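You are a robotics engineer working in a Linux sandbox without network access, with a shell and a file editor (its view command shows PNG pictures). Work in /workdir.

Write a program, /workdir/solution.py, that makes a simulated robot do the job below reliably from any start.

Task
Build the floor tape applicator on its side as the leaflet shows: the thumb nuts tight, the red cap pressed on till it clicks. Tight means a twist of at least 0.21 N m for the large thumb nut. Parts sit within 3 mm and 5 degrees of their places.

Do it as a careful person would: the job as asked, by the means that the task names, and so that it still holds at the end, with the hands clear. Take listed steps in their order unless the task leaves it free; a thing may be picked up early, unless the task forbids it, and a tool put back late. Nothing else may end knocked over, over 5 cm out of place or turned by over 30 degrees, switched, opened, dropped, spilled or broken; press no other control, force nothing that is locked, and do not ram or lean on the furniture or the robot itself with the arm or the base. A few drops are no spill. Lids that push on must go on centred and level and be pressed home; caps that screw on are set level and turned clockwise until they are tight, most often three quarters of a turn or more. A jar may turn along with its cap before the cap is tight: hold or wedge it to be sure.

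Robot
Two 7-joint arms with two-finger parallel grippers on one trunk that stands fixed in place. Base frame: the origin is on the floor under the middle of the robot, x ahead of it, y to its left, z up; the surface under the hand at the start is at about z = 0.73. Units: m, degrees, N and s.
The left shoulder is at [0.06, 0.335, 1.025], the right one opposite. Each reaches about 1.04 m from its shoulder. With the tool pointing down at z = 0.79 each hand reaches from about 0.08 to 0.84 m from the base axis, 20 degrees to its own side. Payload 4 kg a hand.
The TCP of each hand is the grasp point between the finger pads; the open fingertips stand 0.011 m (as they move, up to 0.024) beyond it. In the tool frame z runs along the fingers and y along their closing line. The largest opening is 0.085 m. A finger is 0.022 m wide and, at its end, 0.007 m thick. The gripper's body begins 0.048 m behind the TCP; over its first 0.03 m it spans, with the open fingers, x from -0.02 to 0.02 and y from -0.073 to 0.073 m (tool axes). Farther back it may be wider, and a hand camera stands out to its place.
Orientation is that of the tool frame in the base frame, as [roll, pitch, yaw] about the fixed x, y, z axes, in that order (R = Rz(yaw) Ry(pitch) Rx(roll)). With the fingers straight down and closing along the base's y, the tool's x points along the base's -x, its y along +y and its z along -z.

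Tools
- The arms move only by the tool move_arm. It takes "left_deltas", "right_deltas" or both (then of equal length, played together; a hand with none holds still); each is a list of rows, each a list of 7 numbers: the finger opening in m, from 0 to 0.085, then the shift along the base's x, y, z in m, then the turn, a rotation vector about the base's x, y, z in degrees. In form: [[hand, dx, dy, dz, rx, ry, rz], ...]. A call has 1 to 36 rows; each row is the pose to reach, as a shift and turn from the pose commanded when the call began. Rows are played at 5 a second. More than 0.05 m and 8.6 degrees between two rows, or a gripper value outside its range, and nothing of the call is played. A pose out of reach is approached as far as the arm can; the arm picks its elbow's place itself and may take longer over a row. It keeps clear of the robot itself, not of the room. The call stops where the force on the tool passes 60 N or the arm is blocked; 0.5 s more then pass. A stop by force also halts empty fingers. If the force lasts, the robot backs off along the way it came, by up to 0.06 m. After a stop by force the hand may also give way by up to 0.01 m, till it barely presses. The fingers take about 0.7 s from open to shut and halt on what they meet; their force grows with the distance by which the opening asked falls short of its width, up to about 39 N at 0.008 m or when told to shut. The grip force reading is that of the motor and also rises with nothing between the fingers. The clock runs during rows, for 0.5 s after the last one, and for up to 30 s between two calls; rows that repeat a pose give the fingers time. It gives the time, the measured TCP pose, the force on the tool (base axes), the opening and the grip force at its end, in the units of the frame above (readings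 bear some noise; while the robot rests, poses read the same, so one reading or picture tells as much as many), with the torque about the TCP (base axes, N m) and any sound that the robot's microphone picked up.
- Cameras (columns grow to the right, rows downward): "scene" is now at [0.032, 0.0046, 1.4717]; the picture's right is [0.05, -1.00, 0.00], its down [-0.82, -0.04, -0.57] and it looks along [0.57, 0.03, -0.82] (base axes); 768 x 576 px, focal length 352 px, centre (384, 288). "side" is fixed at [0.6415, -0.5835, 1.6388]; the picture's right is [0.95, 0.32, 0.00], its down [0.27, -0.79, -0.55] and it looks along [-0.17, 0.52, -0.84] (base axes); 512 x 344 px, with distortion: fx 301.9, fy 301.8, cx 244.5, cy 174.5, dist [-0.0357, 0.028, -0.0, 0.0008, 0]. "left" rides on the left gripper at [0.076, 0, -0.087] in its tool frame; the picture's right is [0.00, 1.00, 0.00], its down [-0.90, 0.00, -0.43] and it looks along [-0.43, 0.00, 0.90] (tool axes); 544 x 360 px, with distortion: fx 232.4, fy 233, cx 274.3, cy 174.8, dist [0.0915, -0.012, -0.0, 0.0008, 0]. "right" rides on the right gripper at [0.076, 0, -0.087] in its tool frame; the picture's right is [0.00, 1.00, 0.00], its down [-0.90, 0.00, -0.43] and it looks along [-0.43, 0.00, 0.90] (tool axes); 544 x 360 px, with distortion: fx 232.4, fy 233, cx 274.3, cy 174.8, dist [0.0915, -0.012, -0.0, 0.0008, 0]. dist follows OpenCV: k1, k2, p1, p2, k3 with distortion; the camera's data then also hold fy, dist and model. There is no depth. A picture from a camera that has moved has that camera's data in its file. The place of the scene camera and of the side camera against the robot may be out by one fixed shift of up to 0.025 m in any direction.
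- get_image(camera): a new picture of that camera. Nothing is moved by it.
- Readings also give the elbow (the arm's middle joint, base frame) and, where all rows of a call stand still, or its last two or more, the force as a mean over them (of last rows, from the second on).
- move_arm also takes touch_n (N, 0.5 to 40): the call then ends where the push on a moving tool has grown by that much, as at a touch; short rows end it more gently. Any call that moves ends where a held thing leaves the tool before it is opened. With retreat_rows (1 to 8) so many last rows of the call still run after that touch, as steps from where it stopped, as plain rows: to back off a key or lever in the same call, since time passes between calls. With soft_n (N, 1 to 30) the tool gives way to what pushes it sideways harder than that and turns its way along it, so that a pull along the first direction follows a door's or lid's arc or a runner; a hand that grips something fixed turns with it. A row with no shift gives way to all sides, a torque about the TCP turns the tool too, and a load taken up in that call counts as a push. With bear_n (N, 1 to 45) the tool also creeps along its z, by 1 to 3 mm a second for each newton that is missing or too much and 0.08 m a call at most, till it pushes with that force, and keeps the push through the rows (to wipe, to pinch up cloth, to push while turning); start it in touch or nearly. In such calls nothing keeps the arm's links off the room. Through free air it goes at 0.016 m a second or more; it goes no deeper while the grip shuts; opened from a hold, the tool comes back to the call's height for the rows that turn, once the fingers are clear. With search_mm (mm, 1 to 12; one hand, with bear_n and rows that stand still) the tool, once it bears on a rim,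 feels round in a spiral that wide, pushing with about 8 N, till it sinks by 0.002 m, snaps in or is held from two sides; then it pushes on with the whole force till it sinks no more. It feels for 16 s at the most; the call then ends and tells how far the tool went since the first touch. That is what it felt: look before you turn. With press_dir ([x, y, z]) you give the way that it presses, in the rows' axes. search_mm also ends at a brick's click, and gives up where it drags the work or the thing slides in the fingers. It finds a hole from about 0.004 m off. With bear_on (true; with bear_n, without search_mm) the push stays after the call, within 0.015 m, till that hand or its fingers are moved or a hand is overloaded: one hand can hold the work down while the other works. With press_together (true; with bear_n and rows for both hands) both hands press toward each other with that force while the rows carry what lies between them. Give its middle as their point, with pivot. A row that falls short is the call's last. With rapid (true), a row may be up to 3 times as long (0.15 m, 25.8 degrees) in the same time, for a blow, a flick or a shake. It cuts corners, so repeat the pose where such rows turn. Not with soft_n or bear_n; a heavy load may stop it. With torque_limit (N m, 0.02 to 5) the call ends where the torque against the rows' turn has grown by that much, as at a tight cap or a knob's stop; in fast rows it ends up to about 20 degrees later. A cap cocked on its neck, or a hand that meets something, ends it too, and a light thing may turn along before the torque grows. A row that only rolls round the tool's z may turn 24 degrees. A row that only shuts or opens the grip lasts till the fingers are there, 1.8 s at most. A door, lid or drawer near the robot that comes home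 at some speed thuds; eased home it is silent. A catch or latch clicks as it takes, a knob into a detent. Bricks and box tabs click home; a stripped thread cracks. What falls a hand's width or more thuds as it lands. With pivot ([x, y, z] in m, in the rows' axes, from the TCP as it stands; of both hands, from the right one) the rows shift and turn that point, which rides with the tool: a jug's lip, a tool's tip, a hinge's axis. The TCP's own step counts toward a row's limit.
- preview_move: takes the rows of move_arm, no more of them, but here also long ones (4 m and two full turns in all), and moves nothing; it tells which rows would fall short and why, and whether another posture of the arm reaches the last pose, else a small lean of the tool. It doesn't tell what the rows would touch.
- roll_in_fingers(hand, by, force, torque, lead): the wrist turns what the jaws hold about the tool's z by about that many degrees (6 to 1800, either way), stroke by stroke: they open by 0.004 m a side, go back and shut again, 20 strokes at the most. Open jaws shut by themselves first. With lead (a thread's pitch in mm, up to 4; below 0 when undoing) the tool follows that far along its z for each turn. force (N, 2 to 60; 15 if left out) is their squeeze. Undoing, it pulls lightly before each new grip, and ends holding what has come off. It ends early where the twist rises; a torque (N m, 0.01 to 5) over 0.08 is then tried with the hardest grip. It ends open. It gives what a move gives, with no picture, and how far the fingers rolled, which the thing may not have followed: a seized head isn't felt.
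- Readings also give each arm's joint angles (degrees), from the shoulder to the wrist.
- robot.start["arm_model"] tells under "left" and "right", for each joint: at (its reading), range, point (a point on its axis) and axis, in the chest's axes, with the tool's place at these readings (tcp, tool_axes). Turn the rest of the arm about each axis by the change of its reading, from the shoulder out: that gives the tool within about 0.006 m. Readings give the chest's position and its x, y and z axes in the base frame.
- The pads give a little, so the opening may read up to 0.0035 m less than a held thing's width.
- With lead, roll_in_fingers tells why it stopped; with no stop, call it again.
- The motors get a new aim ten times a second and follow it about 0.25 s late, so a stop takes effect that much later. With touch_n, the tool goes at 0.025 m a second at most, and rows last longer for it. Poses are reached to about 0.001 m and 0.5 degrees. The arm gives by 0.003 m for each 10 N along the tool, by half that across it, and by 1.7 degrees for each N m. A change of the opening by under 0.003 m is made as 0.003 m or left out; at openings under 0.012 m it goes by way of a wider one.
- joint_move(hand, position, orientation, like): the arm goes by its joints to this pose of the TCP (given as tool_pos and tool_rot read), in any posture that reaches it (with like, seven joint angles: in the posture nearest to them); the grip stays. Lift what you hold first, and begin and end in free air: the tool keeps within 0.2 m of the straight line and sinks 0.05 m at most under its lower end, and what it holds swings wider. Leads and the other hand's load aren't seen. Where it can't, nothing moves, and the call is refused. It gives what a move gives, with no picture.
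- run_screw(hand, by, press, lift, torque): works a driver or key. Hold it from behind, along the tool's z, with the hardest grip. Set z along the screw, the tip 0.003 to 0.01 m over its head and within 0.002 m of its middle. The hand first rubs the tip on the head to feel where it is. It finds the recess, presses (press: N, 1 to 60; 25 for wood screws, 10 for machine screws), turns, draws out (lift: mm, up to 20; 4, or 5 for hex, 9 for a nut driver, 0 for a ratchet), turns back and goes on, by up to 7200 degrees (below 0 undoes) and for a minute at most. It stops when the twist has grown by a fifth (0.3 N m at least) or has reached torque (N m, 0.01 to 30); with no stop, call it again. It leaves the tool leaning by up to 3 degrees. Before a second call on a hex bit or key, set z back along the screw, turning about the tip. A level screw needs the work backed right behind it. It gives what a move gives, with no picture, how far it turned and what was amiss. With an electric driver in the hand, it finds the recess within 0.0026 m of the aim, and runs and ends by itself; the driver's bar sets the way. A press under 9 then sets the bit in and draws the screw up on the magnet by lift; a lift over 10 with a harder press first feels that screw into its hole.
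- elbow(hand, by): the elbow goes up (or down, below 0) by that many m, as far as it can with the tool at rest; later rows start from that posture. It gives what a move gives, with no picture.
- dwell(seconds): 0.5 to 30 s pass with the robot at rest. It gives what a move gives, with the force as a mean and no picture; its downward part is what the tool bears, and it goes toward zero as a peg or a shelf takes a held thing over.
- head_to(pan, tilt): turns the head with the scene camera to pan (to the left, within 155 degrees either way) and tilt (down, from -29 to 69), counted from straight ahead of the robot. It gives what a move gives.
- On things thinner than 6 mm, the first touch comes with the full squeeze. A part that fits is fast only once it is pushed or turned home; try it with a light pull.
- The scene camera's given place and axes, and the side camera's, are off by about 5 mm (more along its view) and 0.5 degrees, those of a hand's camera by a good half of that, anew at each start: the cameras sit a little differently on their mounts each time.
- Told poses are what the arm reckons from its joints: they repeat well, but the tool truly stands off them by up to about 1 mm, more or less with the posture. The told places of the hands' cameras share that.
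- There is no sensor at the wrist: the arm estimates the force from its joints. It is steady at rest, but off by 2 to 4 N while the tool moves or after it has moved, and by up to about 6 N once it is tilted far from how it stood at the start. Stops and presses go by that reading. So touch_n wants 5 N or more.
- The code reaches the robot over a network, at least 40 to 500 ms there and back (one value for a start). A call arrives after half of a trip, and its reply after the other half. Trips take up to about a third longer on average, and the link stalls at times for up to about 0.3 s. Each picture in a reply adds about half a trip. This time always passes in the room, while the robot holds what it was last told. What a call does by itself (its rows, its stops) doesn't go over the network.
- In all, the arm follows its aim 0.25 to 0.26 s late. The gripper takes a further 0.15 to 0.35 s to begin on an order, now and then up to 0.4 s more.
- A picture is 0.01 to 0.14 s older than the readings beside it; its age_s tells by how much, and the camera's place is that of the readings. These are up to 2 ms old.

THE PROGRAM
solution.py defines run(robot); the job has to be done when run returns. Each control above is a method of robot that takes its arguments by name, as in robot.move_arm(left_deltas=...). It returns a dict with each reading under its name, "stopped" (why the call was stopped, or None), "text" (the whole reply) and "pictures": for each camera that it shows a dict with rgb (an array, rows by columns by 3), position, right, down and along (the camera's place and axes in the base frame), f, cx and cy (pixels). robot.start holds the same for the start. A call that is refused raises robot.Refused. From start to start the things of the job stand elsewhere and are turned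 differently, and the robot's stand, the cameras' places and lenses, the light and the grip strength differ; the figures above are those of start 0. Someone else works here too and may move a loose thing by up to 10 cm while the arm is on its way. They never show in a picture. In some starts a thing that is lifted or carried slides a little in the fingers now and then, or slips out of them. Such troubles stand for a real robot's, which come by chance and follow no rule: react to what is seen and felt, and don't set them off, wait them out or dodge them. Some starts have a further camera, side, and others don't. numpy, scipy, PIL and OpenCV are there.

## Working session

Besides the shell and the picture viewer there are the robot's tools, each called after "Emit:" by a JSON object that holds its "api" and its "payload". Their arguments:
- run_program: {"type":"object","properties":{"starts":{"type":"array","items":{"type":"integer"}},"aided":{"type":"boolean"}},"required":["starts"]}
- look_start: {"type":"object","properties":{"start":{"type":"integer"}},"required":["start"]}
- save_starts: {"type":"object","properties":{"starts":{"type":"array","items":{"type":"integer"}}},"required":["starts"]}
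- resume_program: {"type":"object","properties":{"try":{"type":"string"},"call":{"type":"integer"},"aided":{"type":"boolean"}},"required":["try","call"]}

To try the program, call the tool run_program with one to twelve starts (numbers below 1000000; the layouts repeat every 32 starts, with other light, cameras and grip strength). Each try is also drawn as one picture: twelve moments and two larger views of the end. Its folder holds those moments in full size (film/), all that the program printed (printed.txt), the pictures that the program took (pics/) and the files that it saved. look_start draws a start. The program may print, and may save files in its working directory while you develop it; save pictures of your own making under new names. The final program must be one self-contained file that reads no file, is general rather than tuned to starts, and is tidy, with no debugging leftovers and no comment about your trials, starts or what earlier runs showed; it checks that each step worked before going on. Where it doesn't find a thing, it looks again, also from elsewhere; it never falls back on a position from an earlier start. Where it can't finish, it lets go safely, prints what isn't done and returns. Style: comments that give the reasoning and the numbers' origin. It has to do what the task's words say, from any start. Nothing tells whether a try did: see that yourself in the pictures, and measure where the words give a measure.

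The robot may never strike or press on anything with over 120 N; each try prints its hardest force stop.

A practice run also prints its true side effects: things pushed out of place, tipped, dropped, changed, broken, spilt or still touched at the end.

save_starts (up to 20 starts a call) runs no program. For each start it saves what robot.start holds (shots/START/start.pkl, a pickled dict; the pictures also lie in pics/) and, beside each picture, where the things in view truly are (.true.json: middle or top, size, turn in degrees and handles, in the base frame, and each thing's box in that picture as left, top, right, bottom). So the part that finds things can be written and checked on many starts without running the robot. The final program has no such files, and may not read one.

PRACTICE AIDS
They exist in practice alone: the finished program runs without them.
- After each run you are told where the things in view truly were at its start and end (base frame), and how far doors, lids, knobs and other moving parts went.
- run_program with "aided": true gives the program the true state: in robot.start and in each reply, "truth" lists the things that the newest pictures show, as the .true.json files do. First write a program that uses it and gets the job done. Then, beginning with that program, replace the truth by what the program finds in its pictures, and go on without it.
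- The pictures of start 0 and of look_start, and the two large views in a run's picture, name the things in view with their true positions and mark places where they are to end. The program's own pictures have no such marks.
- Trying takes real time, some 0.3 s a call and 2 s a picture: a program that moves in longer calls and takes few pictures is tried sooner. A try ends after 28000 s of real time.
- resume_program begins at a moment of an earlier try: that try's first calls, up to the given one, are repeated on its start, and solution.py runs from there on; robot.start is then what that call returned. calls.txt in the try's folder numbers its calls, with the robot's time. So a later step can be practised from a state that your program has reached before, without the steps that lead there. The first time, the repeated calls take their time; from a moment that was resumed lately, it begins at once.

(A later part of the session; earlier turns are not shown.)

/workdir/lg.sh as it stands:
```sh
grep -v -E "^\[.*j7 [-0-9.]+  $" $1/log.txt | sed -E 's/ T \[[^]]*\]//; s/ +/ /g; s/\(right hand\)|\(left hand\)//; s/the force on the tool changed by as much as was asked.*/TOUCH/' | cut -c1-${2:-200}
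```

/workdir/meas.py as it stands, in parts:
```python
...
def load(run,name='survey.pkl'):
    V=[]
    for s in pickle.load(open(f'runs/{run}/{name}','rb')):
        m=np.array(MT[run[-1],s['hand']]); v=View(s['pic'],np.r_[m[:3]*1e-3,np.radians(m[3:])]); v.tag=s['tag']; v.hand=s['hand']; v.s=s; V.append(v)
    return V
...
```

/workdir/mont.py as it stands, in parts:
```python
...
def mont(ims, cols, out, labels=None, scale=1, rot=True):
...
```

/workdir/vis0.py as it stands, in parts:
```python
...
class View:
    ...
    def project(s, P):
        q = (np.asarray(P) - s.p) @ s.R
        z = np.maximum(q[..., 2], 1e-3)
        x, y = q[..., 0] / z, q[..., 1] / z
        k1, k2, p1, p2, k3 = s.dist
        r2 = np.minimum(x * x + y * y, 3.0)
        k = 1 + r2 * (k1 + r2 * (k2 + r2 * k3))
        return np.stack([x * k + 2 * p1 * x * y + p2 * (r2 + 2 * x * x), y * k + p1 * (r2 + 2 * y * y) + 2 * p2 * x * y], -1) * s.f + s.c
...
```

```bash
cd /workdir && bash lg.sh runs/008_start13 230 | head -150
```

```text
CAL right [438.18 -0.65 752.54] -91.15016210116762 [1.4 2.23 4.81] [-0.27 0.21 0.04] 0.0871765620970201
found guide [ 400.72 -295.74 740.53]
[19] t36.3 right p [ 399.2 -298. 812.4] err [-1.52 -2.26 -0.42] F [-0.7 1.5 -0.6] gap 0.0382 0.0 E [-0.13 1.34] j7 8.1 {'touch_n': 10} 
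gripped [-2.07 -0.37 -0. ]
held guide off [-0.34 0.47 0. ] [ 2.13 -1.16 3.39]
local [-0.12 0.24 -0.37] 160
[28] t49.3 right p [ 434.9 -107.1 908.6] err [-1.12 -1.57 7.15] F [-0.6 0.4 0.6] gap 0.0211 19.3 E [-0.07 1.34] j7 -13.3 {'touch_n': 6} row 7 : TOUCH
depth 0.8500316668952207
[30] t59.2 right p [ 436. -105.5 828.7] err [ 1.1 1.6 -79.9] F [-0.9 -0.1 -0.2] gap 0.0203 19.9 E [-0.05 1.31] j7 -7.8 {'bear_n': 8, 'search_mm': 4} 
 >> ['the right tool went since the first touch: [0.0012, 0.0017, -0.0799]']
drop 0.49999999999994493
[31] t60.1 right p [ 435.9 -105.6 825.1] err [-0.1 -0.1 -0.22] F [-1. 1.1 -0.2] gap 0.0203 19.5 E [-0.05 1.31] j7 -7.5 {'touch_n': 8} 
TRUTH [([0.435, -0.105, 0.789], 0)]
found press [ 478.94 -241. 740.54]
[42] t80.5 right p [ 478.7 -241. 801. ] err [-0.24 -0. -0.66] F [0.4 0.9 1.8] gap 0.0659 0.0 E [0. 1.15] j7 -147.9 {'touch_n': 10} 
gripped [-0.27 0.29 -0.01]
held press off [0.32 0.41 0.01] [0.05 0.43 0.27]
local [-0.59 -0.52 0.03] 82
[51] t93.4 right p [ 433.5 -180.7 911.3] err [0.15 0.53 5.61] F [-0.3 1.1 0.6] gap 0.0495 19.8 E [0.01 1.23] j7 -141.3 {'touch_n': 6} row 8 : TOUCH
depth 2.3899877975687085
[53] t106.7 right p [ 433.7 -181.1 831. ] err [ 0.2 -0.4 -80.3] F [ 0. 0.4 -0.8] gap 0.0495 19.9 E [0.03 1.19] j7 -137.2 {'bear_n': 8, 'search_mm': 4} 
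drop 0.49999999999994493
[54] t108.5 right p [ 433.4 -181.4 813.9] err [-0.3 -0.3 -0.26] F [-0.3 1.3 -0.8] gap 0.0495 19.6 E [0.03 1.18] j7 -136.3 {'touch_n': 8} 
TRUTH [([0.433, -0.181, 0.789], 0)]
CAL left [437.25 -1.7 752.77] -91.08217399432517 [-0.13 1.65 -2.03] [-0.1 0.11 0.35] 0.09015828815447799
handle [[572.9 335.16 814.77]
 [572.96 302.99 814.77]]
[78] t158.7 left p [572.3 312. 814.8] err [-0.64 -0.64 0.11] F [ 0.1 -0.6 1.1] gap 0.0445 0.1 E [0.41 1.33] j7 97.7 {'touch_n': 10} 
held [[-1.42 -1. 0.01]
 [-1.54 -0.97 0. ]]
local [-0.21 0. 0.01] 5
[87] t176.0 left p [553.3 25.9 919.2] err [-0.69 -0.06 0.52] F [-3.2 -3.2 1.4] gap 0.0281 19.8 E [0.1 1.33] j7 -75.3 {'touch_n': 6} 
[88] t179.9 left p [553.5 25.9 847.1] err [-0.49 -0.06 -0.58] F [-2. -0.8 0.8] gap 0.0281 19.8 E [0.1 1.31] j7 -80.0 {'touch_n': 10} 
[89] t183.1 left p [553.6 25.7 826.9] err [-0.39 -0.26 1.22] F [-4. -1.6 1.9] gap 0.0281 19.5 E [0.1 1.3] j7 -82.7 {'touch_n': 8} 
TRUTH [{'name': 'applicator handle', 'centre': [0.588, 0.06, 0.789], 'size': [0.171, 0.034, 0.074], 'yaw': 45.0, 'tilt': 0, 'foot_top_z': [0.752, 0.827]}]
frame [[ 0. 0.06 0. ]
 [-0.01 -0.09 -0. ]
 [ 0.04 0.03 0. ]
 [-0.07 -0.08 -0. ]
 [ 0.04 0.09 -0. ]] -0.013331305673676346
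[99] t206.2 left p [396.2 266.5 768.6] err [-0.41 -0.12 -0.08] F [-3.9 1.6 3.8] gap 0.0437 0.0 E [0.45 1.35] j7 76.5 {'touch_n': 10} 
TRUTH [{'name': 'side frame', 'centre': [0.445, 0.245, 0.879], 'size': [0.218, 0.132, 0.008], 'yaw': -90.0, 'tilt': 0, 'foot_top_z': [0.875, 0.883]}]
held [[-0.09 0.09 -0. ]
 [-0.02 0.64 0.01]
 [ 0. 0. 0. ]
 [-0.39 0.54 0. ]
 [ 0. 0. 0. ]]
local [-0.23 0.78 -0. ] 56
corr -0.14458347078300435 [0.06 0.46 0. ]
[109] t225.2 left p [435.4 -64.2 846.5] err [-0.44 -0.3 0.82] F [-0.6 1. 2.2] gap 0.0281 19.8 E [0.23 1.34] j7 37.1 {'touch_n': 7} 
frame z 825.0
TRUTH [{'name': 'side frame', 'centre': [0.485, -0.085, 0.83], 'size': [0.218, 0.132, 0.008], 'yaw': -90.0, 'tilt': 0, 'foot_top_z': [0.826, 0.835]}]
found washer [ 668.05 -205.01 748.53]
[120] t244.8 right p [ 655.2 -210.2 769.4] err [-12.85 -5.19 -0.42] F [0. 0.6 0.7] gap 0.0382 0.1 E [-0.06 1.08] j7 -154.1 {'touch_n': 10} 
gripped [ 0.82 0.02 -0. ]
[123] t248.6 right p [ 655.1 -210.7 796.4] err [-12.95 -5.69 -3.42] F [0.4 1.2 0. ] gap 0.0 16.0 E [-0.06 1.09] j7 -154.4 row 5 : the held thing left the tool; the commanded pose is now the
held washer off [ 0.09 -0.42 -0. ] [-2.98 -1.07 3.57]
local [-0.84 -1.05 -0.02] 49
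[129] t257.2 right p [ 433.4 -181. 875.3] err [ 0.07 -0.07 9.49] F [-0.8 0.5 0.7] gap 0.0 16.1 E [0.04 1.16] j7 -134.8 {'touch_n': 6} row 5 : TOUCH
depth -1.4922301684930916
[131] t275.2 right p [ 433.9 -178. 875.4] err [0.5 3. 0.1] F [-3.4 -0.1 7.1] gap 0.0 15.9 E [0.04 1.17] j7 -136.0 {'bear_n': 8, 'search_mm': 4} 
 >> ['the right tool went since the first touch: [0.0005, 0.003, 0.0]']
drop 4.4999999999999485
[132] t276.6 right p [ 434.6 -177. 875.2] err [ 0.7 1. 14.88] F [-1.4 1.4 2.2] gap 0.0 16.0 E [0.04 1.17] j7 -136.1 {'touch_n': 8} row 2 : TOUCH
TRUTH [([0.668, -0.095, 0.749], 0), ([0.668, -0.15, 0.749], 0), ([0.673, -0.203, 0.75], 68)]
found washer [ 668.64 -150.19 748.53]
[142] t290.1 right p [ 668.6 -150.1 768.8] err [-0.04 0.09 -1.02] F [-0.3 0.4 0.1] gap 0.0374 0.0 E [-0.05 1.06] j7 -161.1 {'touch_n': 10} 
gripped [ 0.21 -0.37 0. ]
held washer off [-0.66 0.05 0. ] [ 2.15 0.08 -3.18]
local [-0.78 -1.32 0.95] 51
[151] t304.6 right p [437.4 -1.6 866.3] err [-0.36 0.07 -0.47] F [-0.4 2.4 0.5] gap 0.0218 19.4 E [0.07 1.14] j7 -166.7 {'touch_n': 6} 
depth 8.000000000000007
drop 4.4999999999999485
[152] t305.8 right p [437.7 -1.3 860.2] err [-0.06 0.37 -0.12] F [0.2 0.8 0.1] gap 0.0218 19.6 E [0.07 1.13] j7 -166.4 {'touch_n': 8} 
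TRUTH [([0.668, -0.095, 0.749], 0), ([0.437, -0.001, 0.835], 1), ([0.673, -0.203, 0.75], 68)]
found nut [ 696.58 -347.03 740.54]
[162] t321.7 right p [ 689. -336.2 775.2] err [-7.58 10.83 7.82] F [-1.6 1.1 2.9] gap 0.0456 0.1 E [-0.15 1.07] j7 -162.2 {'touch_n': 10} row 3 : TOUCH
gripped [0.49 1.68 0. ]
[165] t325.2 right p [ 688.8 -335.4 794.1] err [ -0.2 0.8 -11.1] F [-0.6 0.7 -0.6] gap 0.0 16.1 E [-0.15 1.08] j7 -162.1 row 4 : the held thing left the tool; the commanded pose is now the
held nut off [-1.86 -2.31 -0. ] [-3.38 -1.88 1.79]
local [-1.24 -1.32 -0.04] 67
[171] t336.6 right p [ 427.8 -167.8 877.2] err [ 0.29 0.54 -1.96] F [-0.1 0.6 0.2] gap 0.0 16.2 E [0.05 1.13] j7 -155.1 {'touch_n': 6} 
depth 8.000000000000007
[172] t338.2 right p [ 429. -167.7 875.1] err [ 1.49 0.64 -4.06] F [1.9 3.9 8.8] gap 0.0 16.2 E [0.05 1.07] j7 -176.7 {'bear_n': 6} 
depth 12.059660991865062
[173] t339.3 right p [ 428.4 -167.9 874.9] err [-0.6 -0.2 -0.2] F [ 4.2 3.7 10.2] gap 0.0 15.5 E [0.05 1.04] j7 -175.3 {'bear_n': 6} 
depth 12.25966099186504
 >> ['time: 340.7', 'right_tool_pos: [0.4276, -0.1693, 0.875]', 'right_tool_rot: [179.8, 0.5, 134.1]', 'right_wrist_force: [0.5, 0.6, 2.3]', 'right_mean force: [0.81, 1.24, 3.55]', 'right_wrist_torque: [0.11, 0.03, -0.09]', 'right
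depth 12.159660991865051
TRUTH [([0.609, -0.143, 0.747], -22.0), ([0.697, -0.346, 0.747], -146.0), ([0.669, -0.401, 0.747], -90.0)]
 >> ['time: 343.4', 'right_tool_pos: [0.4267, -0.1696, 0.8754]', 'right_tool_rot: [179.9, 0.5, 134.2]', 'right_wrist_force: [0.2, 0.0, -0.3]', 'right_mean force: [0.33, 0.19, 0.35]', 'right_wrist_torque: [0.04, 0.07, -0.1]', 'righ
depth 11.759660991865095
TRUTH [([0.609, -0.143, 0.747], -22.0), ([0.697, -0.346, 0.747], -146.0), ([0.669, -0.401, 0.747], -90.0)]
 >> ['time: 346.2', 'right_tool_pos: [0.4267, -0.1705, 0.8752]', 'right_tool_rot: [179.9, 0.5, 133.8]', 'right_wrist_force: [0.3, 0.3, 0.3]', 'right_mean force: [0.37, 0.03, 0.34]', 'right_wrist_torque: [-0.07, 0.13, -0.03]', 'rig
depth 11.959660991865073
TRUTH [([0.609, -0.143, 0.747], -22.0), ([0.697, -0.346, 0.747], -146.0), ([0.669, -0.401, 0.747], -90.0)]
 >> ['time: 349.0', 'right_tool_pos: [0.4267, -0.1705, 0.8752]', 'right_tool_rot: [179.9, 0.5, 133.8]', 'right_wrist_force: [0.2, 0.1, 0.3]', 'right_mean force: [0.3, 0.02, 0.37]', 'right_wrist_torque: [-0.04, 0.11, -0.04]', 'righ
depth 11.959660991865073
TRUTH [([0.609, -0.143, 0.747], -22.0), ([0.697, -0.346, 0.747], -146.0), ([0.669, -0.401, 0.747], -90.0)]
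found nut [ 609.25 -142.73 740.54]
[188] t359.4 right p [ 497.5 -152.8 807.9] err [-111.75 -10.07 40.52] F [ 1.3 -0.4 4.4] gap 0.0464 1.3 E [0.04 1.08] j7 -173.6 {'touch_n': 10} row 2 : TOUCH
gripped [-2.16 1.39 0. ]
held nut off [ 2.72 -0.65 0. ] [-36.5 -4.89 30.1 ]
local [ 0.11 -1.86 0.01] 5
[197] t373.4 right p [330.2 -41.8 911.2] err [-0.35 0. -0.71] F [-1.6 0.2 0.9] gap 0.0 16.3 E [0.07 1.15] j7 -174.7 {'touch_n': 6} 
depth 8.000000000000007
 >> ['time: 375.8', 'right_tool_pos: [0.3302, -0.0417, 0.9113]', 'right_tool_rot: [176.3, 1.2, 160.3]', 'right_wrist_force: [-1.3, -0.1, 1.0]', 'right_mean force: [-1.43, 0.15, 0.84]', 'right_wrist_torque: [0.17, -0.14, 0.05]', 'r
depth 8.613320193925912
TRUTH [([0.609, -0.143, 0.747], -22.0), ([0.697, -0.346, 0.747], -146.0), ([0.668, -0.401, 0.747], -90.0)]
 >> ['time: 378.6', 'right_tool_pos: [0.3302, -0.0417, 0.9113]', 'right_tool_rot: [176.3, 1.2, 160.3]', 'right_wrist_force: [-1.3, 0.2, 0.9]', 'right_mean force: [-1.42, 0.16, 0.87]', 'right_wrist_torque: [0.12, -0.14, 0.04]', 'ri
depth 8.613320193925912
TRUTH [([0.609, -0.143, 0.747], -22.0), ([0.697, -0.346, 0.747], -146.0), ([0.668, -0.401, 0.747], -90.0)]
 >> ['time: 381.3', 'right_tool_pos: [0.3302, -0.0417, 0.9113]', 'right_tool_rot: [176.3, 1.2, 160.3]', 'right_wrist_force: [-1.4, 0.1, 0.9]', 'right_mean force: [-1.41, 0.18, 0.87]', 'right_wrist_torque: [0.14, -0.15, 0.04]', 'ri
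depth 8.613320193925912
TRUTH [([0.609, -0.143, 0.747], -22.0), ([0.697, -0.346, 0.747], -146.0), ([0.668, -0.401, 0.747], -90.0)]
 >> ['time: 384.1', 'right_tool_pos: [0.3302, -0.0417, 0.9113]', 'right_tool_rot: [176.3, 1.2, 160.3]', 'right_wrist_force: [-1.3, 0.1, 0.9]', 'right_mean force: [-1.41, 0.15, 0.86]', 'right_wrist_torque: [0.12, -0.13, 0.04]', 'ri
depth 8.613320193925912
TRUTH [([0.609, -0.143, 0.747], -22.0), ([0.697, -0.346, 0.747], -146.0), ([0.668, -0.401, 0.747], -90.0)]
cap [ 0.67 -0.45 0.74]
found cap [ 665.14 -446.21 740.55]
[214] t399.7 right p [ 664.7 -446.5 770.6] err [-0.44 -0.29 -0.32] F [-0.2 0.4 1.2] gap 0.0355 0.0 E [-0.21 1.08] j7 -150.5 {'touch_n': 10} 
gripped [-1.34 -0.48 0.01]
held cap off [-1.2 -0.45 0.01] [-2.71 0.08 2.1 ]
local [-0.41 1.03 -0.01] 11
[223] t415.1 right p [533.6 -94.5 869.3] err [-0.27 -0.88 0.4 ] F [-0.6 1.2 0.6] gap 0.0195 19.8 E [0.03 1.11] j7 -175.2 {'touch_n': 6} 
depth 8.000000000000007
[224] t417.9 right p [537.3 -95.6 852.9] err [ 3.43 -1.98 -16. ] F [ 3.2 -2.1 14.4] gap 0.0195 20.0 E [0.04 1.1 ] j7 -174.8 {'bear_n': 15} 
depth 24.0043077420099
[226] t421.2 right p [537.3 -95.4 852.3] err [ 0. 0.2 -0.6] F [ 0.3 -4. 28.8] gap 0.0195 19.9 E [0.04 1.1 ] j7 -174.4 {'bear_n': 30} 
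depth 24.604307742009944
[228] t424.4 right p [537.5 -95.7 851.7] err [ 0.2 -0.3 -0.6] F [-0.4 -4.3 43.8] gap 0.0195 19.1 E [0.03 1.1 ] j7 -173.9 {'bear_n': 45} 
depth 25.20430774200988
```

```bash
cd /workdir && grep -E "^\[(13[5-9]|14[0-9])\]" runs/008_start2/log.txt | sed -E 's/ +/ /g' | cut -c1-220
```

```text
[136] t236.6 right p [ 618.3 -150.4 785.8] err [-0.17 0.07 0.45] F [-0.9 1.2 0.2] T [-0.2 -0.18 -0.13] gap 0.038 0.1 E [-0.42 1.12] j7 121.2 
[137] t237.8 right p [ 617.8 -149.4 770. ] err [-0.67 1.07 0.36] F [-0.6 1.4 0.2] T [-0.16 -0.29 -0.24] gap 0.038 0.0 E [-0.42 1.12] j7 121.0 {'touch_n': 10} 
[138] t239.3 right p [ 617.9 -149.4 770.3] err [-0.57 1.07 0.66] F [-0.5 1.6 0.6] T [-0.15 -0.3 -0.24] gap 0.0221 37.1 E [-0.42 1.12] j7 121.0 
[140] t241.1 right p [ 618.3 -150. 800.1] err [-0.17 0.47 0.46] F [-0.1 2. -1.2] T [-0.31 -0.02 -0.05] gap 0.0221 36.5 E [-0.42 1.13] j7 121.8 
[141] t242.7 right p [ 618.4 -149.8 897. ] err [-0.07 0.67 0.72] F [-0.5 0.5 -0.7] T [-0.15 -0.07 -0.11] gap 0.0221 36.5 E [-0.41 1.18] j7 125.3 
[142] t244.9 right p [439.7 -34.2 897.5] err [ 51.04 -34.11 1.22] F [ 0. 1.2 -0.8] T [-0.13 -0.15 -0.22] gap 0.0221 36.8 E [-0.35 1.21] j7 90.9 
[143] t245.7 right p [440. -34. 879.8] err [ 51.34 -33.91 0.16] F [-1. -0.4 -0.6] T [ 0.06 -0.27 0.06] gap 0.0221 36.7 E [-0.35 1.2 ] j7 90.7 
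[145] t246.9 right p [441.1 -34.4 876.5] err [ 53.08 -35.25 0.93] F [-0.3 1.7 -0.6] T [-0.18 -0.13 -0.13] gap 0.0221 37.0 E [-0.35 1.2 ] j7 89.8 
[146] t249.9 right p [440.8 -34.3 866.4] err [ 52.78 -35.15 0.83] F [-0.1 0.2 -0.3] T [ 0.03 0.03 -0.31] gap 0.0221 36.1 E [-0.35 1.19] j7 89.3 {'touch_n': 6} 
[147] t251.1 right p [441.7 -34.5 861. ] err [ 53.68 -35.35 0.86] F [-0.2 0. -1. ] T [-0.06 -0.2 -0.16] gap 0.0221 37.3 E [-0.35 1.17] j7 88.1 {'touch_n': 8} 
[149] t253.1 right p [441.8 -34.5 861. ] err [ 53.78 -35.35 0.86] F [-0.3 -0.1 -1.2] T [-0.03 -0.21 -0.17] gap 0.0307 0.1 E [-0.35 1.17] j7 88.1 
```

```bash
cd /workdir && head -c 1500 runs/008_start13/calls.txt; echo; python3 -c "
import pickle,numpy as np
np.set_printoptions(precision=3,suppress=True,linewidth=200)
for s in (0,2,13):
    d=pickle.load(open(f'shots/{s}/start.pkl','rb'))
    if s==0: print(d.keys()); print(d['arm_model'])
    print(s,d['left_joint angles'],d['right_joint angles'],d['left_tool_pos'],d['right_tool_pos'],d['chest position'])
"; grep -E "^\[" runs/008_start13/log.txt | head -42 | sed -E 's/ +/ /g; s/ F \[.*gap/ gap/' | cut -c1-150
```

```text
1 1.3 s move_arm
2 5.5 s move_arm
3 8.8 s move_arm
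4 9.2 s get_image
5 11.7 s move_arm
6 12.0 s get_image
7 13.3 s move_arm
8 13.6 s get_image
9 18.0 s move_arm
10 18.3 s get_image
11 23.7 s move_arm
12 24.1 s get_image
13 26.8 s move_arm
14 27.1 s get_image
15 30.3 s move_arm
16 31.7 s move_arm
17 32.0 s get_image
18 33.9 s move_arm
19 36.3 s move_arm
20 37.9 s move_arm
21 38.2 s get_image
22 40.2 s move_arm
23 41.8 s move_arm
24 44.2 s move_arm
25 45.4 s move_arm
26 45.7 s get_image
27 46.9 s move_arm
28 49.3 s move_arm
29 49.5 s get_image
30 59.2 s move_arm
31 60.1 s move_arm
32 60.5 s get_image
33 62.2 s move_arm
34 63.6 s move_arm
35 65.3 s move_arm
36 65.6 s get_image
37 70.2 s move_arm
38 74.2 s move_arm
39 75.5 s move_arm
40 75.8 s get_image
41 77.7 s move_arm
42 80.5 s move_arm
43 82.8 s move_arm
44 83.1 s get_image
45 85.0 s move_arm
46 86.6 s move_arm
47 88.4 s move_arm
48 89.5 s move_arm
49 89.8 s get_image
50 90.9 s move_arm
51 93.4 s move_arm
52 93.7 s get_image
53 106.7 s move_arm
54 108.5 s move_arm
55 108.8 s get_image
56 110.5 s move_arm
57 112.2 s move_arm
58 113.9 s move_arm
59 114.2 s get_image
60 115.7 s move_arm
61 120.0 s move_arm
62 124.4 s move_arm
63 124.7 s get_image
64 129.1 s move_arm
65 129.4 s get_image
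66 133.8 s move_arm
67 134.1 s get_image
68 138.5 s move_arm
69 138.8 s get_image
70 144.2 s move_arm
71 144.4 s get_image
72 146.9 s move_arm
73 147.2 s get_image
74 152.5 s move_arm
75 154.1 s move_arm
76 154.4 s get_image
77 156.3 s move_arm

dict_keys(['stopped', 'text', 'time', 'left_tool_pos', 'left_tool_rot', 'left_wrist_force', 'left_wrist_torque', 'left_finger_gap', 'left_grip_force', 'left_joint angles', 'left_elbow', 'right_tool_pos', 'right_tool_rot', 'right_wrist_force', 'right_wrist_torque', 'right_finger_gap', 'right_grip_force', 'right_joint angles', 'right_elbow', 'chest position', 'chest axes', 'head pan, tilt', 'pictures', 'arm_model'])
{'left': {'at': [-2.54, 21.94, -43.66, 83.87, 15.18, 80.27, 138.36], 'range': [[-175.0, 175.0], [-126.0, 126.0], [-175.0, 175.0], [2.0, 145.0], [-175.0, 175.0], [-117.0, 117.0], [-175.0, 175.0]], 'point': [[0.06, 0.33, -0.1284], [0.0598, 0.3354, 0.0], [0.138, 0.3452, 0.1951], [0.2127, 0.3439, 0.3919], [0.3624, 0.2027, 0.3582], [0.4403, 0.1333, 0.3402], [0.4401, 0.1333, 0.1728]], 'axis': [[0.0, 0.0, -1.0], [-0.0443, 0.999, 0.0], [0.3733, 0.0166, 0.9276], [0.6076, 0.7512, -0.2579], [0.7369, -0.6543, -0.1697], [0.664, 0.7478, 0.0], [-0.0005, 0.0005, -1.0]], 'slides': [False, False, False, False, False, False, False], 'tcp': [0.4401, 0.1333, 0.0307], 'tool_axes': [[-1.0, -0.0006, 0.0005], [-0.0006, 1.0, 0.0005], [-0.0005, 0.0005, -1.0]]}, 'right': {'at': [-18.65, 15.49, -51.17, 88.75, 12.11, 81.48, 146.72], 'range': [[-175.0, 175.0], [-126.0, 126.0], [-175.0, 175.0], [2.0, 145.0], [-175.0, 175.0], [-117.0, 117.0], [-175.0, 175.0]], 'point': [[0.06, -0.33, -0.1284], [0.0583, -0.3351, 0.0], [0.1095, -0.3591, 0.2027], [0.1595, -0.3718, 0.4068], [0.3286, -0.2533, 0.3776], [0.4161, -0.1957, 0.3621], [0.4162, -0.1953, 0.1946]], 'axis':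 [[0.0, 0.0, 1.0], [0.3199, 0.9475, 0.0], [-0.2531, 0.0854, -0.9637], [-0.5107, 0.8342, 0.2081], [-0.827, -0.5429, 0.1465], [-0.5487, 0.836, 0.0005], [-0.0011, -0.0014, 1.0]], 'slides': [False, False, False, False, False, False, False], 'tcp': [0.4164, -0.1951, 0.0526], 'tool_axes': [[-1.0, 0.0, -0.0011], [0.0, 1.0, 0.0014], [0.0011, 0.0014, -1.0]]}}
0 [-2.5, 21.9, -43.7, 83.9, 15.2, 80.3, 138.4] [-18.7, 15.5, -51.2, 88.8, 12.1, 81.5, 146.7] [0.4401, 0.1334, 1.0555] [0.4163, -0.195, 1.0774] [-0.0001, 0.0, 1.0247]
2 [10.8, 35.0, -28.1, 71.1, 16.1, 77.7, 142.1] [117.0, -37.8, 77.4, 95.1, 36.9, 93.5, 139.7] [0.5347, 0.0981, 0.9959] [0.4213, -0.3444, 1.0751] [-0.0, 0.0001, 1.0248]
13 [22.0, 27.1, -20.1, 80.3, 9.4, 74.3, 137.4] [34.2, 30.4, 61.3, 86.3, -26.8, 79.2, -151.2] [0.4566, 0.0551, 1.0068] [0.5183, -0.3584, 1.0143] [0.0, 0.0001, 1.0249]
[1] t1.3 left p [456.7 54.6 949.7] err [ 0.1 -0.5 -0.3] gap 0.085 0.1 E [0.26 1.39] j7 136.0 
[2] t5.5 left p [ 329.5 369.9 1000.2] err [-0.5 -0.1 0.2] gap 0.085 0.1 E [0.33 1.45] j7 98.7 
[3] t8.8 right p [488.1 -69.7 899.6] err [-0.4 0.3 -0.4] gap 0.085 0.0 E [-0.04 1.3 ] j7 -173.8 
[5] t11.7 right p [488. -69.8 899.7] err [-0.5 0.2 -0.3] gap 0.085 0.0 E [0.05 1.07] j7 -175.3 
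[7] t13.3 right p [487.6 -71.7 899.5] err [-0.9 -1.7 -0.5] gap 0.085 0.0 E [0.05 1.07] j7 -175.5 
[9] t18.0 right p [487.4 -71.8 979.9] err [-1.1 -1.8 -0.1] gap 0.085 0.1 E [0. 1.25] j7 -96.9 
[11] t23.7 right p [487.5 -71.8 919.8] err [-1. -1.8 -0.2] gap 0.085 0.0 E [-0.08 1.25] j7 -22.0 
[13] t26.8 right p [486.4 -72.1 919.6] err [-2.1 -2.1 -0.4] gap 0.085 0.1 E [-0.06 1.34] j7 -16.9 
[15] t30.3 right p [ 446.1 -314.3 919. ] err [-0.88 -2.2 -1. ] gap 0.085 0.0 E [-0.15 1.37] j7 -3.9 
[16] t31.7 right p [ 445.7 -313.9 853.8] err [-1.28 -1.8 -0.74] gap 0.085 0.1 E [-0.14 1.34] j7 2.5 
[18] t33.9 right p [ 399.6 -297.4 849.2] err [-1.12 -1.66 -0.33] gap 0.0382 0.1 E [-0.13 1.36] j7 2.2 
[19] t36.3 right p [ 399.2 -298. 812.4] err [-1.52 -2.26 -0.42] gap 0.0382 0.0 E [-0.13 1.34] j7 8.1 {'touch_n': 10} 
[20] t37.9 right p [ 399.2 -297.7 812.7] err [-1.52 -1.96 -0.12] gap 0.0211 19.7 E [-0.13 1.34] j7 8.2 
[22] t40.2 right p [ 399.4 -297.8 842.6] err [-1.32 -2.06 -0.22] gap 0.0211 19.6 E [-0.13 1.36] j7 3.3 
[23] t41.8 right p [ 398.9 -297.6 947.6] err [-1.82 -1.86 0.32] gap 0.0211 19.6 E [-0.16 1.4 ] j7 -10.1 
[24] t44.2 right p [ 434.6 -106.6 947.2] err [-1.2 -1.3 -0.08] gap 0.0211 19.8 E [-0.09 1.36] j7 -16.4 
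[25] t45.4 right p [ 434. -107.6 915.2] err [-1.8 -2.3 -0.62] gap 0.0211 20.2 E [-0.08 1.35] j7 -14.3 
[27] t46.9 right p [ 434.2 -107.2 910.7] err [-1.82 -1.67 -0.75] gap 0.0211 19.6 E [-0.07 1.35] j7 -13.4 
[28] t49.3 right p [ 434.9 -107.1 908.6] err [-1.12 -1.57 7.15] gap 0.0211 19.3 E [-0.07 1.34] j7 -13.3 {'touch_n': 6} row 7 (right hand): the force o
[30] t59.2 right p [ 436. -105.5 828.7] err [ 1.1 1.6 -79.9] gap 0.0203 19.9 E [-0.05 1.31] j7 -7.8 {'bear_n': 8, 'search_mm': 4} 
[31] t60.1 right p [ 435.9 -105.6 825.1] err [-0.1 -0.1 -0.22] gap 0.0203 19.5 E [-0.05 1.31] j7 -7.5 {'touch_n': 8} 
[33] t62.2 right p [ 435.9 -105.4 825.1] err [-0.1 0.1 -0.22] gap 0.0296 0.0 E [-0.05 1.31] j7 -7.5 
[34] t63.6 right p [ 436. -105.3 900.4] err [0. 0.2 0.4] gap 0.0296 0.1 E [-0.07 1.34] j7 -13.6 
[35] t65.3 right p [ 465.8 -105.6 899.9] err [-0.2 -0.1 -0.1] gap 0.085 0.0 E [-0.07 1.33] j7 -13.3 
[37] t70.2 right p [ 498.4 -188.5 899.9] err [-0.24 0.03 -0.1 ] gap 0.085 0.0 E [-0.03 1.27] j7 -87.1 
[38] t74.2 right p [ 526.1 -257.9 900. ] err [0.12 0.2 0. ] gap 0.085 0.1 E [-0.04 1.21] j7 -154.6 
[39] t75.5 right p [ 526.1 -258.4 853.9] err [ 0.12 -0.3 -0.64] gap 0.085 0.1 E [-0.03 1.18] j7 -152.5 
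[41] t77.7 right p [ 478.7 -240.6 849.2] err [-0.24 0.4 -0.34] gap 0.0663 0.0 E [-0. 1.18] j7 -150.0 
[42] t80.5 right p [ 478.7 -241. 801. ] err [-0.24 -0. -0.66] gap 0.0659 0.0 E [0. 1.15] j7 -147.9 {'touch_n': 10} 
[43] t82.8 right p [ 478.8 -240.9 801.2] err [-0.14 0.1 -0.46] gap 0.0495 19.6 E [0. 1.15] j7 -147.9 
[45] t85.0 right p [ 478.4 -241.1 831.2] err [-0.54 -0.1 -0.46] gap 0.0495 20.3 E [-0. 1.17] j7 -149.2 
[46] t86.6 right p [ 478.4 -240.9 936.4] err [-0.54 0.1 0.28] gap 0.0495 19.8 E [-0.02 1.23] j7 -154.4 
[47] t88.4 right p [ 433.7 -179.6 936. ] err [-0.56 0.7 -0.12] gap 0.0495 20.0 E [0.01 1.24] j7 -142.6 
[48] t89.5 right p [ 434.8 -181.2 919.3] err [ 0.54 -0.9 -0.36] gap 0.0495 19.5 E [0.01 1.24] j7 -141.7 
[50] t90.9 right p [ 433.5 -181.4 915.3] err [ 0.15 -0.17 -0.39] gap 0.0495 20.0 E [0.01 1.24] j7 -141.4 
[51] t93.4 right p [ 433.5 -180.7 911.3] err [0.15 0.53 5.61] gap 0.0495 19.8 E [0.01 1.23] j7 -141.3 {'touch_n': 6} row 8 (right hand): the force on 
[53] t106.7 right p [ 433.7 -181.1 831. ] err [ 0.2 -0.4 -80.3] gap 0.0495 19.9 E [0.03 1.19] j7 -137.2 {'bear_n': 8, 'search_mm': 4} 
[54] t108.5 right p [ 433.4 -181.4 813.9] err [-0.3 -0.3 -0.26] gap 0.0495 19.6 E [0.03 1.18] j7 -136.3 {'touch_n': 8} 
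[56] t110.5 right p [ 433.5 -181.2 814.2] err [-0.2 -0.1 0.04] gap 0.0585 0.0 E [0.03 1.18] j7 -136.3 
[57] t112.2 right p [ 433.1 -181.3 899.9] err [-0.6 -0.2 -0.1] gap 0.0585 0.1 E [0.01 1.23] j7 -141.1 
[58] t113.9 right p [ 462.8 -181.5 900.3] err [-0.9 -0.4 0.3] gap 0.085 0.1 E [0.01 1.23] j7 -142.8 
[60] t115.7 right p [ 463.5 -181.1 950.2] err [-0.2 0. 0.2] gap 0.085 0.0 E [-0.01 1.25] j7 -145.3 
```

```bash
cd /workdir && python3 -c "
import pickle,numpy as np
np.set_printoptions(precision=2,suppress=True,linewidth=200)
for s in range(16):
    d=pickle.load(open(f'shots/{s}/start.pkl','rb'))
    print(s,np.round(d['left_joint angles']).astype(int),np.round(d['right_joint angles']).astype(int),np.array(d['left_tool_pos']),np.array(d['right_tool_pos']),np.round(d['left_tool_rot']),np.round(d['right_tool_rot']),d['head pan, tilt'],list(d['pictures']))
"; cat start0/pics/000_scene.json | head -40; ls shots/0 shots/0/pics
```

```text
0 [ -2  22 -44  84  15  80 138] [-19  16 -51  89  12  82 147] [0.44 0.13 1.06] [ 0.42 -0.2   1.08] [-180.    0. -180.] [180.   0. 180.] [3.0, 55.2] ['scene', 'right', 'left', 'side']
1 [ 22  24 -20  71   8  86 140] [-41  38 -84  91  38  85 135] [0.46 0.07 1.08] [ 0.47 -0.28  1.03] [-180.    0. -180.] [180.   0. 180.] [-10.6, 55.3] ['scene', 'right', 'left', 'side']
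2 [ 11  35 -28  71  16  78 142] [117 -38  77  95  37  94 140] [0.53 0.1  1.  ] [ 0.42 -0.34  1.08] [-180.    0. -180.] [-180.    0.  180.] [-10.4, 61.0] ['scene', 'right', 'left', 'side']
3 [  0  33 -36  79  19  74 143] [-38  34 -75  92  33  80 140] [0.52 0.15 0.99] [ 0.47 -0.27  1.02] [-180.    0.  180.] [ 180.    0. -180.] [-10.0, 47.9] ['scene', 'right', 'left', 'side']
4 [ 18  22 -22  72   8  87 142] [-50  31 -86  86  31  92 146] [0.45 0.09 1.09] [ 0.44 -0.31  1.09] [-180.    0. -180.] [-180.    0.  180.] [-7.2, 56.3] ['scene', 'right', 'left', 'side']
5 [  7  21 -31  84  10  78 142] [-46  34 -86  88  34  89 140] [0.44 0.12 1.05] [ 0.45 -0.3   1.06] [180.   0. 180.] [-180.    0. -180.] [-2.8, 53.8] ['scene', 'right', 'left', 'side']
6 [ 12  21 -26  79   9  82 142] [-12  16 -46  86  12  82 146] [0.45 0.11 1.07] [ 0.42 -0.18  1.08] [ 180.    0. -180.] [-180.    0.  180.] [1.9, 44.5] ['scene', 'right', 'left', 'side']
7 [ -3  29 -39  75  18  82 146] [-17  32 -54  83  26  78 142] [0.52 0.17 1.04] [ 0.5  -0.21  1.01] [ 180.    0. -180.] [180.   0. 180.] [1.6, 53.0] ['scene', 'right', 'left', 'side']
8 [  7  19 -30  81   9  82 144] [-41  39 -84  92  39  85 134] [0.44 0.13 1.07] [ 0.47 -0.28  1.02] [-180.    0.  180.] [-180.    0.  180.] [-10.6, 52.6] ['scene', 'right', 'left', 'side']
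9 [ 21  24 -21  68   8  89 139] [-49  36 -89  91  37  89 139] [0.46 0.06 1.1 ] [ 0.45 -0.31  1.05] [-180.    0. -180.] [-180.    0.  180.] [-12.0, 65.3] ['scene', 'right', 'left', 'side']
10 [ 10  35 -29  72  17  77 142] [  36   23   61   85  -20   84 -155] [0.53 0.1  0.99] [ 0.49 -0.36  1.06] [ 180.    0. -180.] [-180.    0. -180.] [-9.5, 55.7] ['scene', 'right', 'left', 'side']
11 [ -7  26 -36  81  16  78 150] [-27  32 -67  81  29  86 141] [0.5  0.2  1.03] [ 0.49 -0.24  1.06] [-180.    0. -180.] [-180.    0. -180.] [-2.3, 63.6] ['scene', 'right', 'left', 'side']
12 [ -2  29 -36  75  17  81 146] [-37  35 -74  92  34  79 139] [0.52 0.17 1.03] [ 0.47 -0.27  1.01] [180.  -0. 180.] [ 180.    0. -180.] [-2.7, 53.3] ['scene', 'right', 'left', 'side']
13 [ 22  27 -20  80   9  74 137] [  34   30   61   86  -27   79 -151] [0.46 0.06 1.01] [ 0.52 -0.36  1.01] [-180.    0.  180.] [-180.    0. -180.] [-10.8, 55.7] ['scene', 'right', 'left', 'side']
14 [ 13  24 -28  81  12  77 138] [  45   28   74   87  -26   86 -151] [0.45 0.09 1.03] [ 0.49 -0.34  1.06] [-180.    0.  180.] [ 180.    0. -180.] [-2.6, 55.9] ['scene', 'right', 'left', 'side']
15 [-24  25 -51  89  20  75 151] [-16  19 -54  87  15  82 142] [0.48 0.26 1.02] [ 0.42 -0.18  1.07] [ 180.    0. -180.] [ 180.    0. -180.] [2.1, 65.4] ['scene', 'right', 'left', 'side']
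{"position": [0.032, 0.0046, 1.4717], "right": [0.0524, -0.9986, 0.0], "down": [-0.8201, -0.043, -0.5705], "along": [0.5697, 0.0299, -0.8213], "f": 351.7, "cx": 384.0, "cy": 288.0, "age_s": 0.044}shots/0:
pics
start.pkl

shots/0/pics:
000_left.json
000_left.png
000_left.true.json
000_right.json
000_right.png
000_right.true.json
000_scene.json
000_scene.png
000_scene.true.json
000_side.json
000_side.png
000_side.true.json
```

View /workdir/start0/pics/000_scene.png

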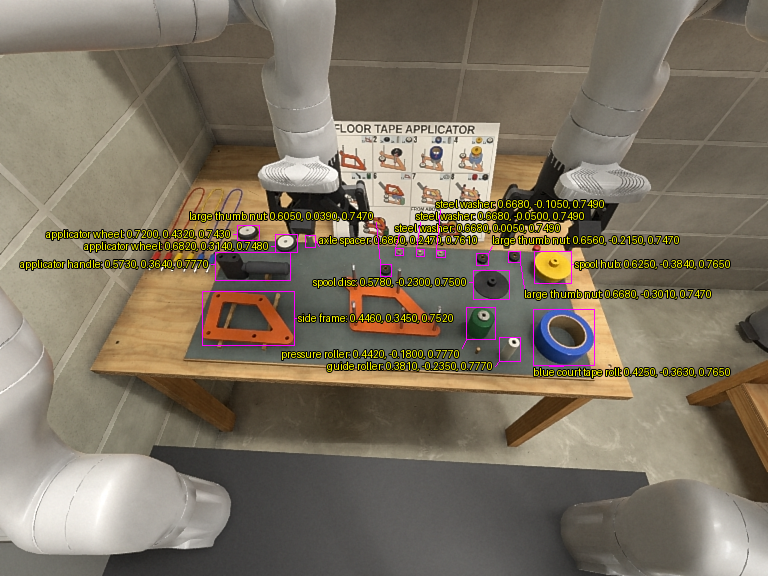

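```bash
cd /workdir && cat > k0.py <<'E'
import pickle,numpy as np
from scipy.spatial.transform import Rotation as Rot
np.set_printoptions(precision=4,suppress=True,linewidth=200)
def zero(m):
    P=np.array(m['point'],float);A=np.array(m['axis'],float);A/=np.linalg.norm(A,axis=1)[:,None];t=np.array(m['tcp'],float);T=np.array(m['tool_axes'],float)
    for i in range(6,-1,-1):
        R=Rot.from_rotvec(-A[i]*m['at'][i],degrees=True).as_matrix()
        P[i+1:]=(P[i+1:]-P[i])@R.T+P[i];A[i+1:]=A[i+1:]@R.T;t=R@(t-P[i])+P[i];T=T@R.T
    return P,A,t,T
for s in (0,2):
  d=pickle.load(open(f'shots/{s}/start.pkl','rb'))
  for h in ('left','right'):
    P,A,t,T=zero(d['arm_model'][h]);print(s,h);print(np.hstack([P,A]));print(t,T.ravel())
E
python3 k0.py
```

```text
0 left
[[ 0.06    0.33   -0.1284  0.      0.     -1.    ]
 [ 0.06    0.3354  0.      0.      1.      0.    ]
 [ 0.06    0.3417  0.2103  0.      0.      1.    ]
 [ 0.06    0.3354  0.4207 -0.0001  1.      0.    ]
 [ 0.06    0.329   0.6292 -0.     -0.      1.    ]
 [ 0.0601  0.3288  0.735   0.      1.      0.    ]
 [ 0.0601  0.3286  0.9024 -0.      0.      1.    ]]
[0.0602 0.3287 1.0445] [-1. -0. -0.  0. -1.  0. -0.  0.  1.]
0 right
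[[ 0.06   -0.33   -0.1284  0.      0.      1.    ]
 [ 0.06   -0.3354  0.      0.0001  1.      0.    ]
 [ 0.06   -0.3417  0.2103 -0.     -0.0001 -1.    ]
 [ 0.06   -0.3354  0.4208  0.0001  1.     -0.    ]
 [ 0.06   -0.329   0.6292 -0.0001 -0.0001 -1.    ]
 [ 0.06   -0.3288  0.7351  0.0002  1.     -0.    ]
 [ 0.06   -0.3286  0.9026 -0.0001 -0.0001 -1.    ]]
[ 0.0601 -0.3286  1.0446] [-1.      0.0002  0.0001 -0.0002 -1.      0.0001  0.0001  0.0001  1.    ]
2 left
[[ 0.06    0.33   -0.1284  0.      0.     -1.    ]
 [ 0.06    0.3354  0.     -0.      1.      0.    ]
 [ 0.06    0.3417  0.2104 -0.     -0.      1.    ]
 [ 0.06    0.3354  0.4208 -0.0001  1.      0.0001]
 [ 0.06    0.329   0.6292 -0.     -0.0001  1.    ]
 [ 0.06    0.3288  0.735  -0.      1.      0.0001]
 [ 0.0599  0.3286  0.9025 -0.0001 -0.      1.    ]]
[0.0599 0.3286 1.0445] [-1.      0.0001 -0.0001 -0.0001 -1.     -0.     -0.0001 -0.      1.    ]
2 right
[[ 0.06   -0.33   -0.1284  0.      0.      1.    ]
 [ 0.06   -0.3354  0.      0.0001  1.      0.    ]
 [ 0.06   -0.3417  0.2104  0.0001  0.     -1.    ]
 [ 0.06   -0.3354  0.4207  0.0002  1.      0.    ]
 [ 0.0599 -0.3291  0.6292  0.0001  0.     -1.    ]
 [ 0.0599 -0.3289  0.7351  0.0001  1.      0.    ]
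 [ 0.0598 -0.3287  0.9026  0.0002 -0.     -1.    ]]
[ 0.0598 -0.3286  1.0446] [-1.     -0.0001 -0.0002  0.0001 -1.      0.     -0.0002  0.      1.    ]
```

```bash
cd /workdir
cat mont.py; python3 -c "
import pickle,numpy as np
from mont import mont
ims=[pickle.load(open(f'shots/{s}/start.pkl','rb'))['pictures']['scene']['rgb'] for s in range(16)]
from vis0 import View
out=[]
for s in range(16):
    d=pickle.load(open(f'shots/{s}/start.pkl','rb')); v=View(d['pictures']['scene'])
    import cv2
    a=np.arange(0.95,0.2,-0.0025); b=np.arange(0.7,-0.6,-0.0027); X,Y=np.meshgrid(a,b,indexing='ij'); uv=v.project(np.stack([X,Y,0*X+0.74],-1)).astype(np.float32)
    out.append(cv2.remap(v.rgb,uv[...,0],uv[...,1],cv2.INTER_CUBIC))
mont(out,4,'v/a.png',[str(s) for s in range(16)])
"
```

```text
from PIL import Image, ImageDraw
import numpy as np
def mont(ims, cols, out, labels=None, scale=1, rot=True):
    ims=[Image.fromarray(np.ascontiguousarray(i)) if isinstance(i,np.ndarray) else i for i in ims]
    if rot: ims=[i.rotate(180) for i in ims]
    if scale!=1: ims=[i.resize((int(i.width*scale),int(i.height*scale)),Image.LANCZOS) for i in ims]
    w=max(i.width for i in ims); h=max(i.height for i in ims)
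    W=Image.new('RGB',(cols*w,-(-len(ims)//cols)*h))
    for k,i in enumerate(ims):
        if labels: ImageDraw.Draw(i).text((3,3),str(labels[k]),fill=(255,255,0))
        W.paste(i,(k%cols*w,k//cols*h))
    W.save(out)
```

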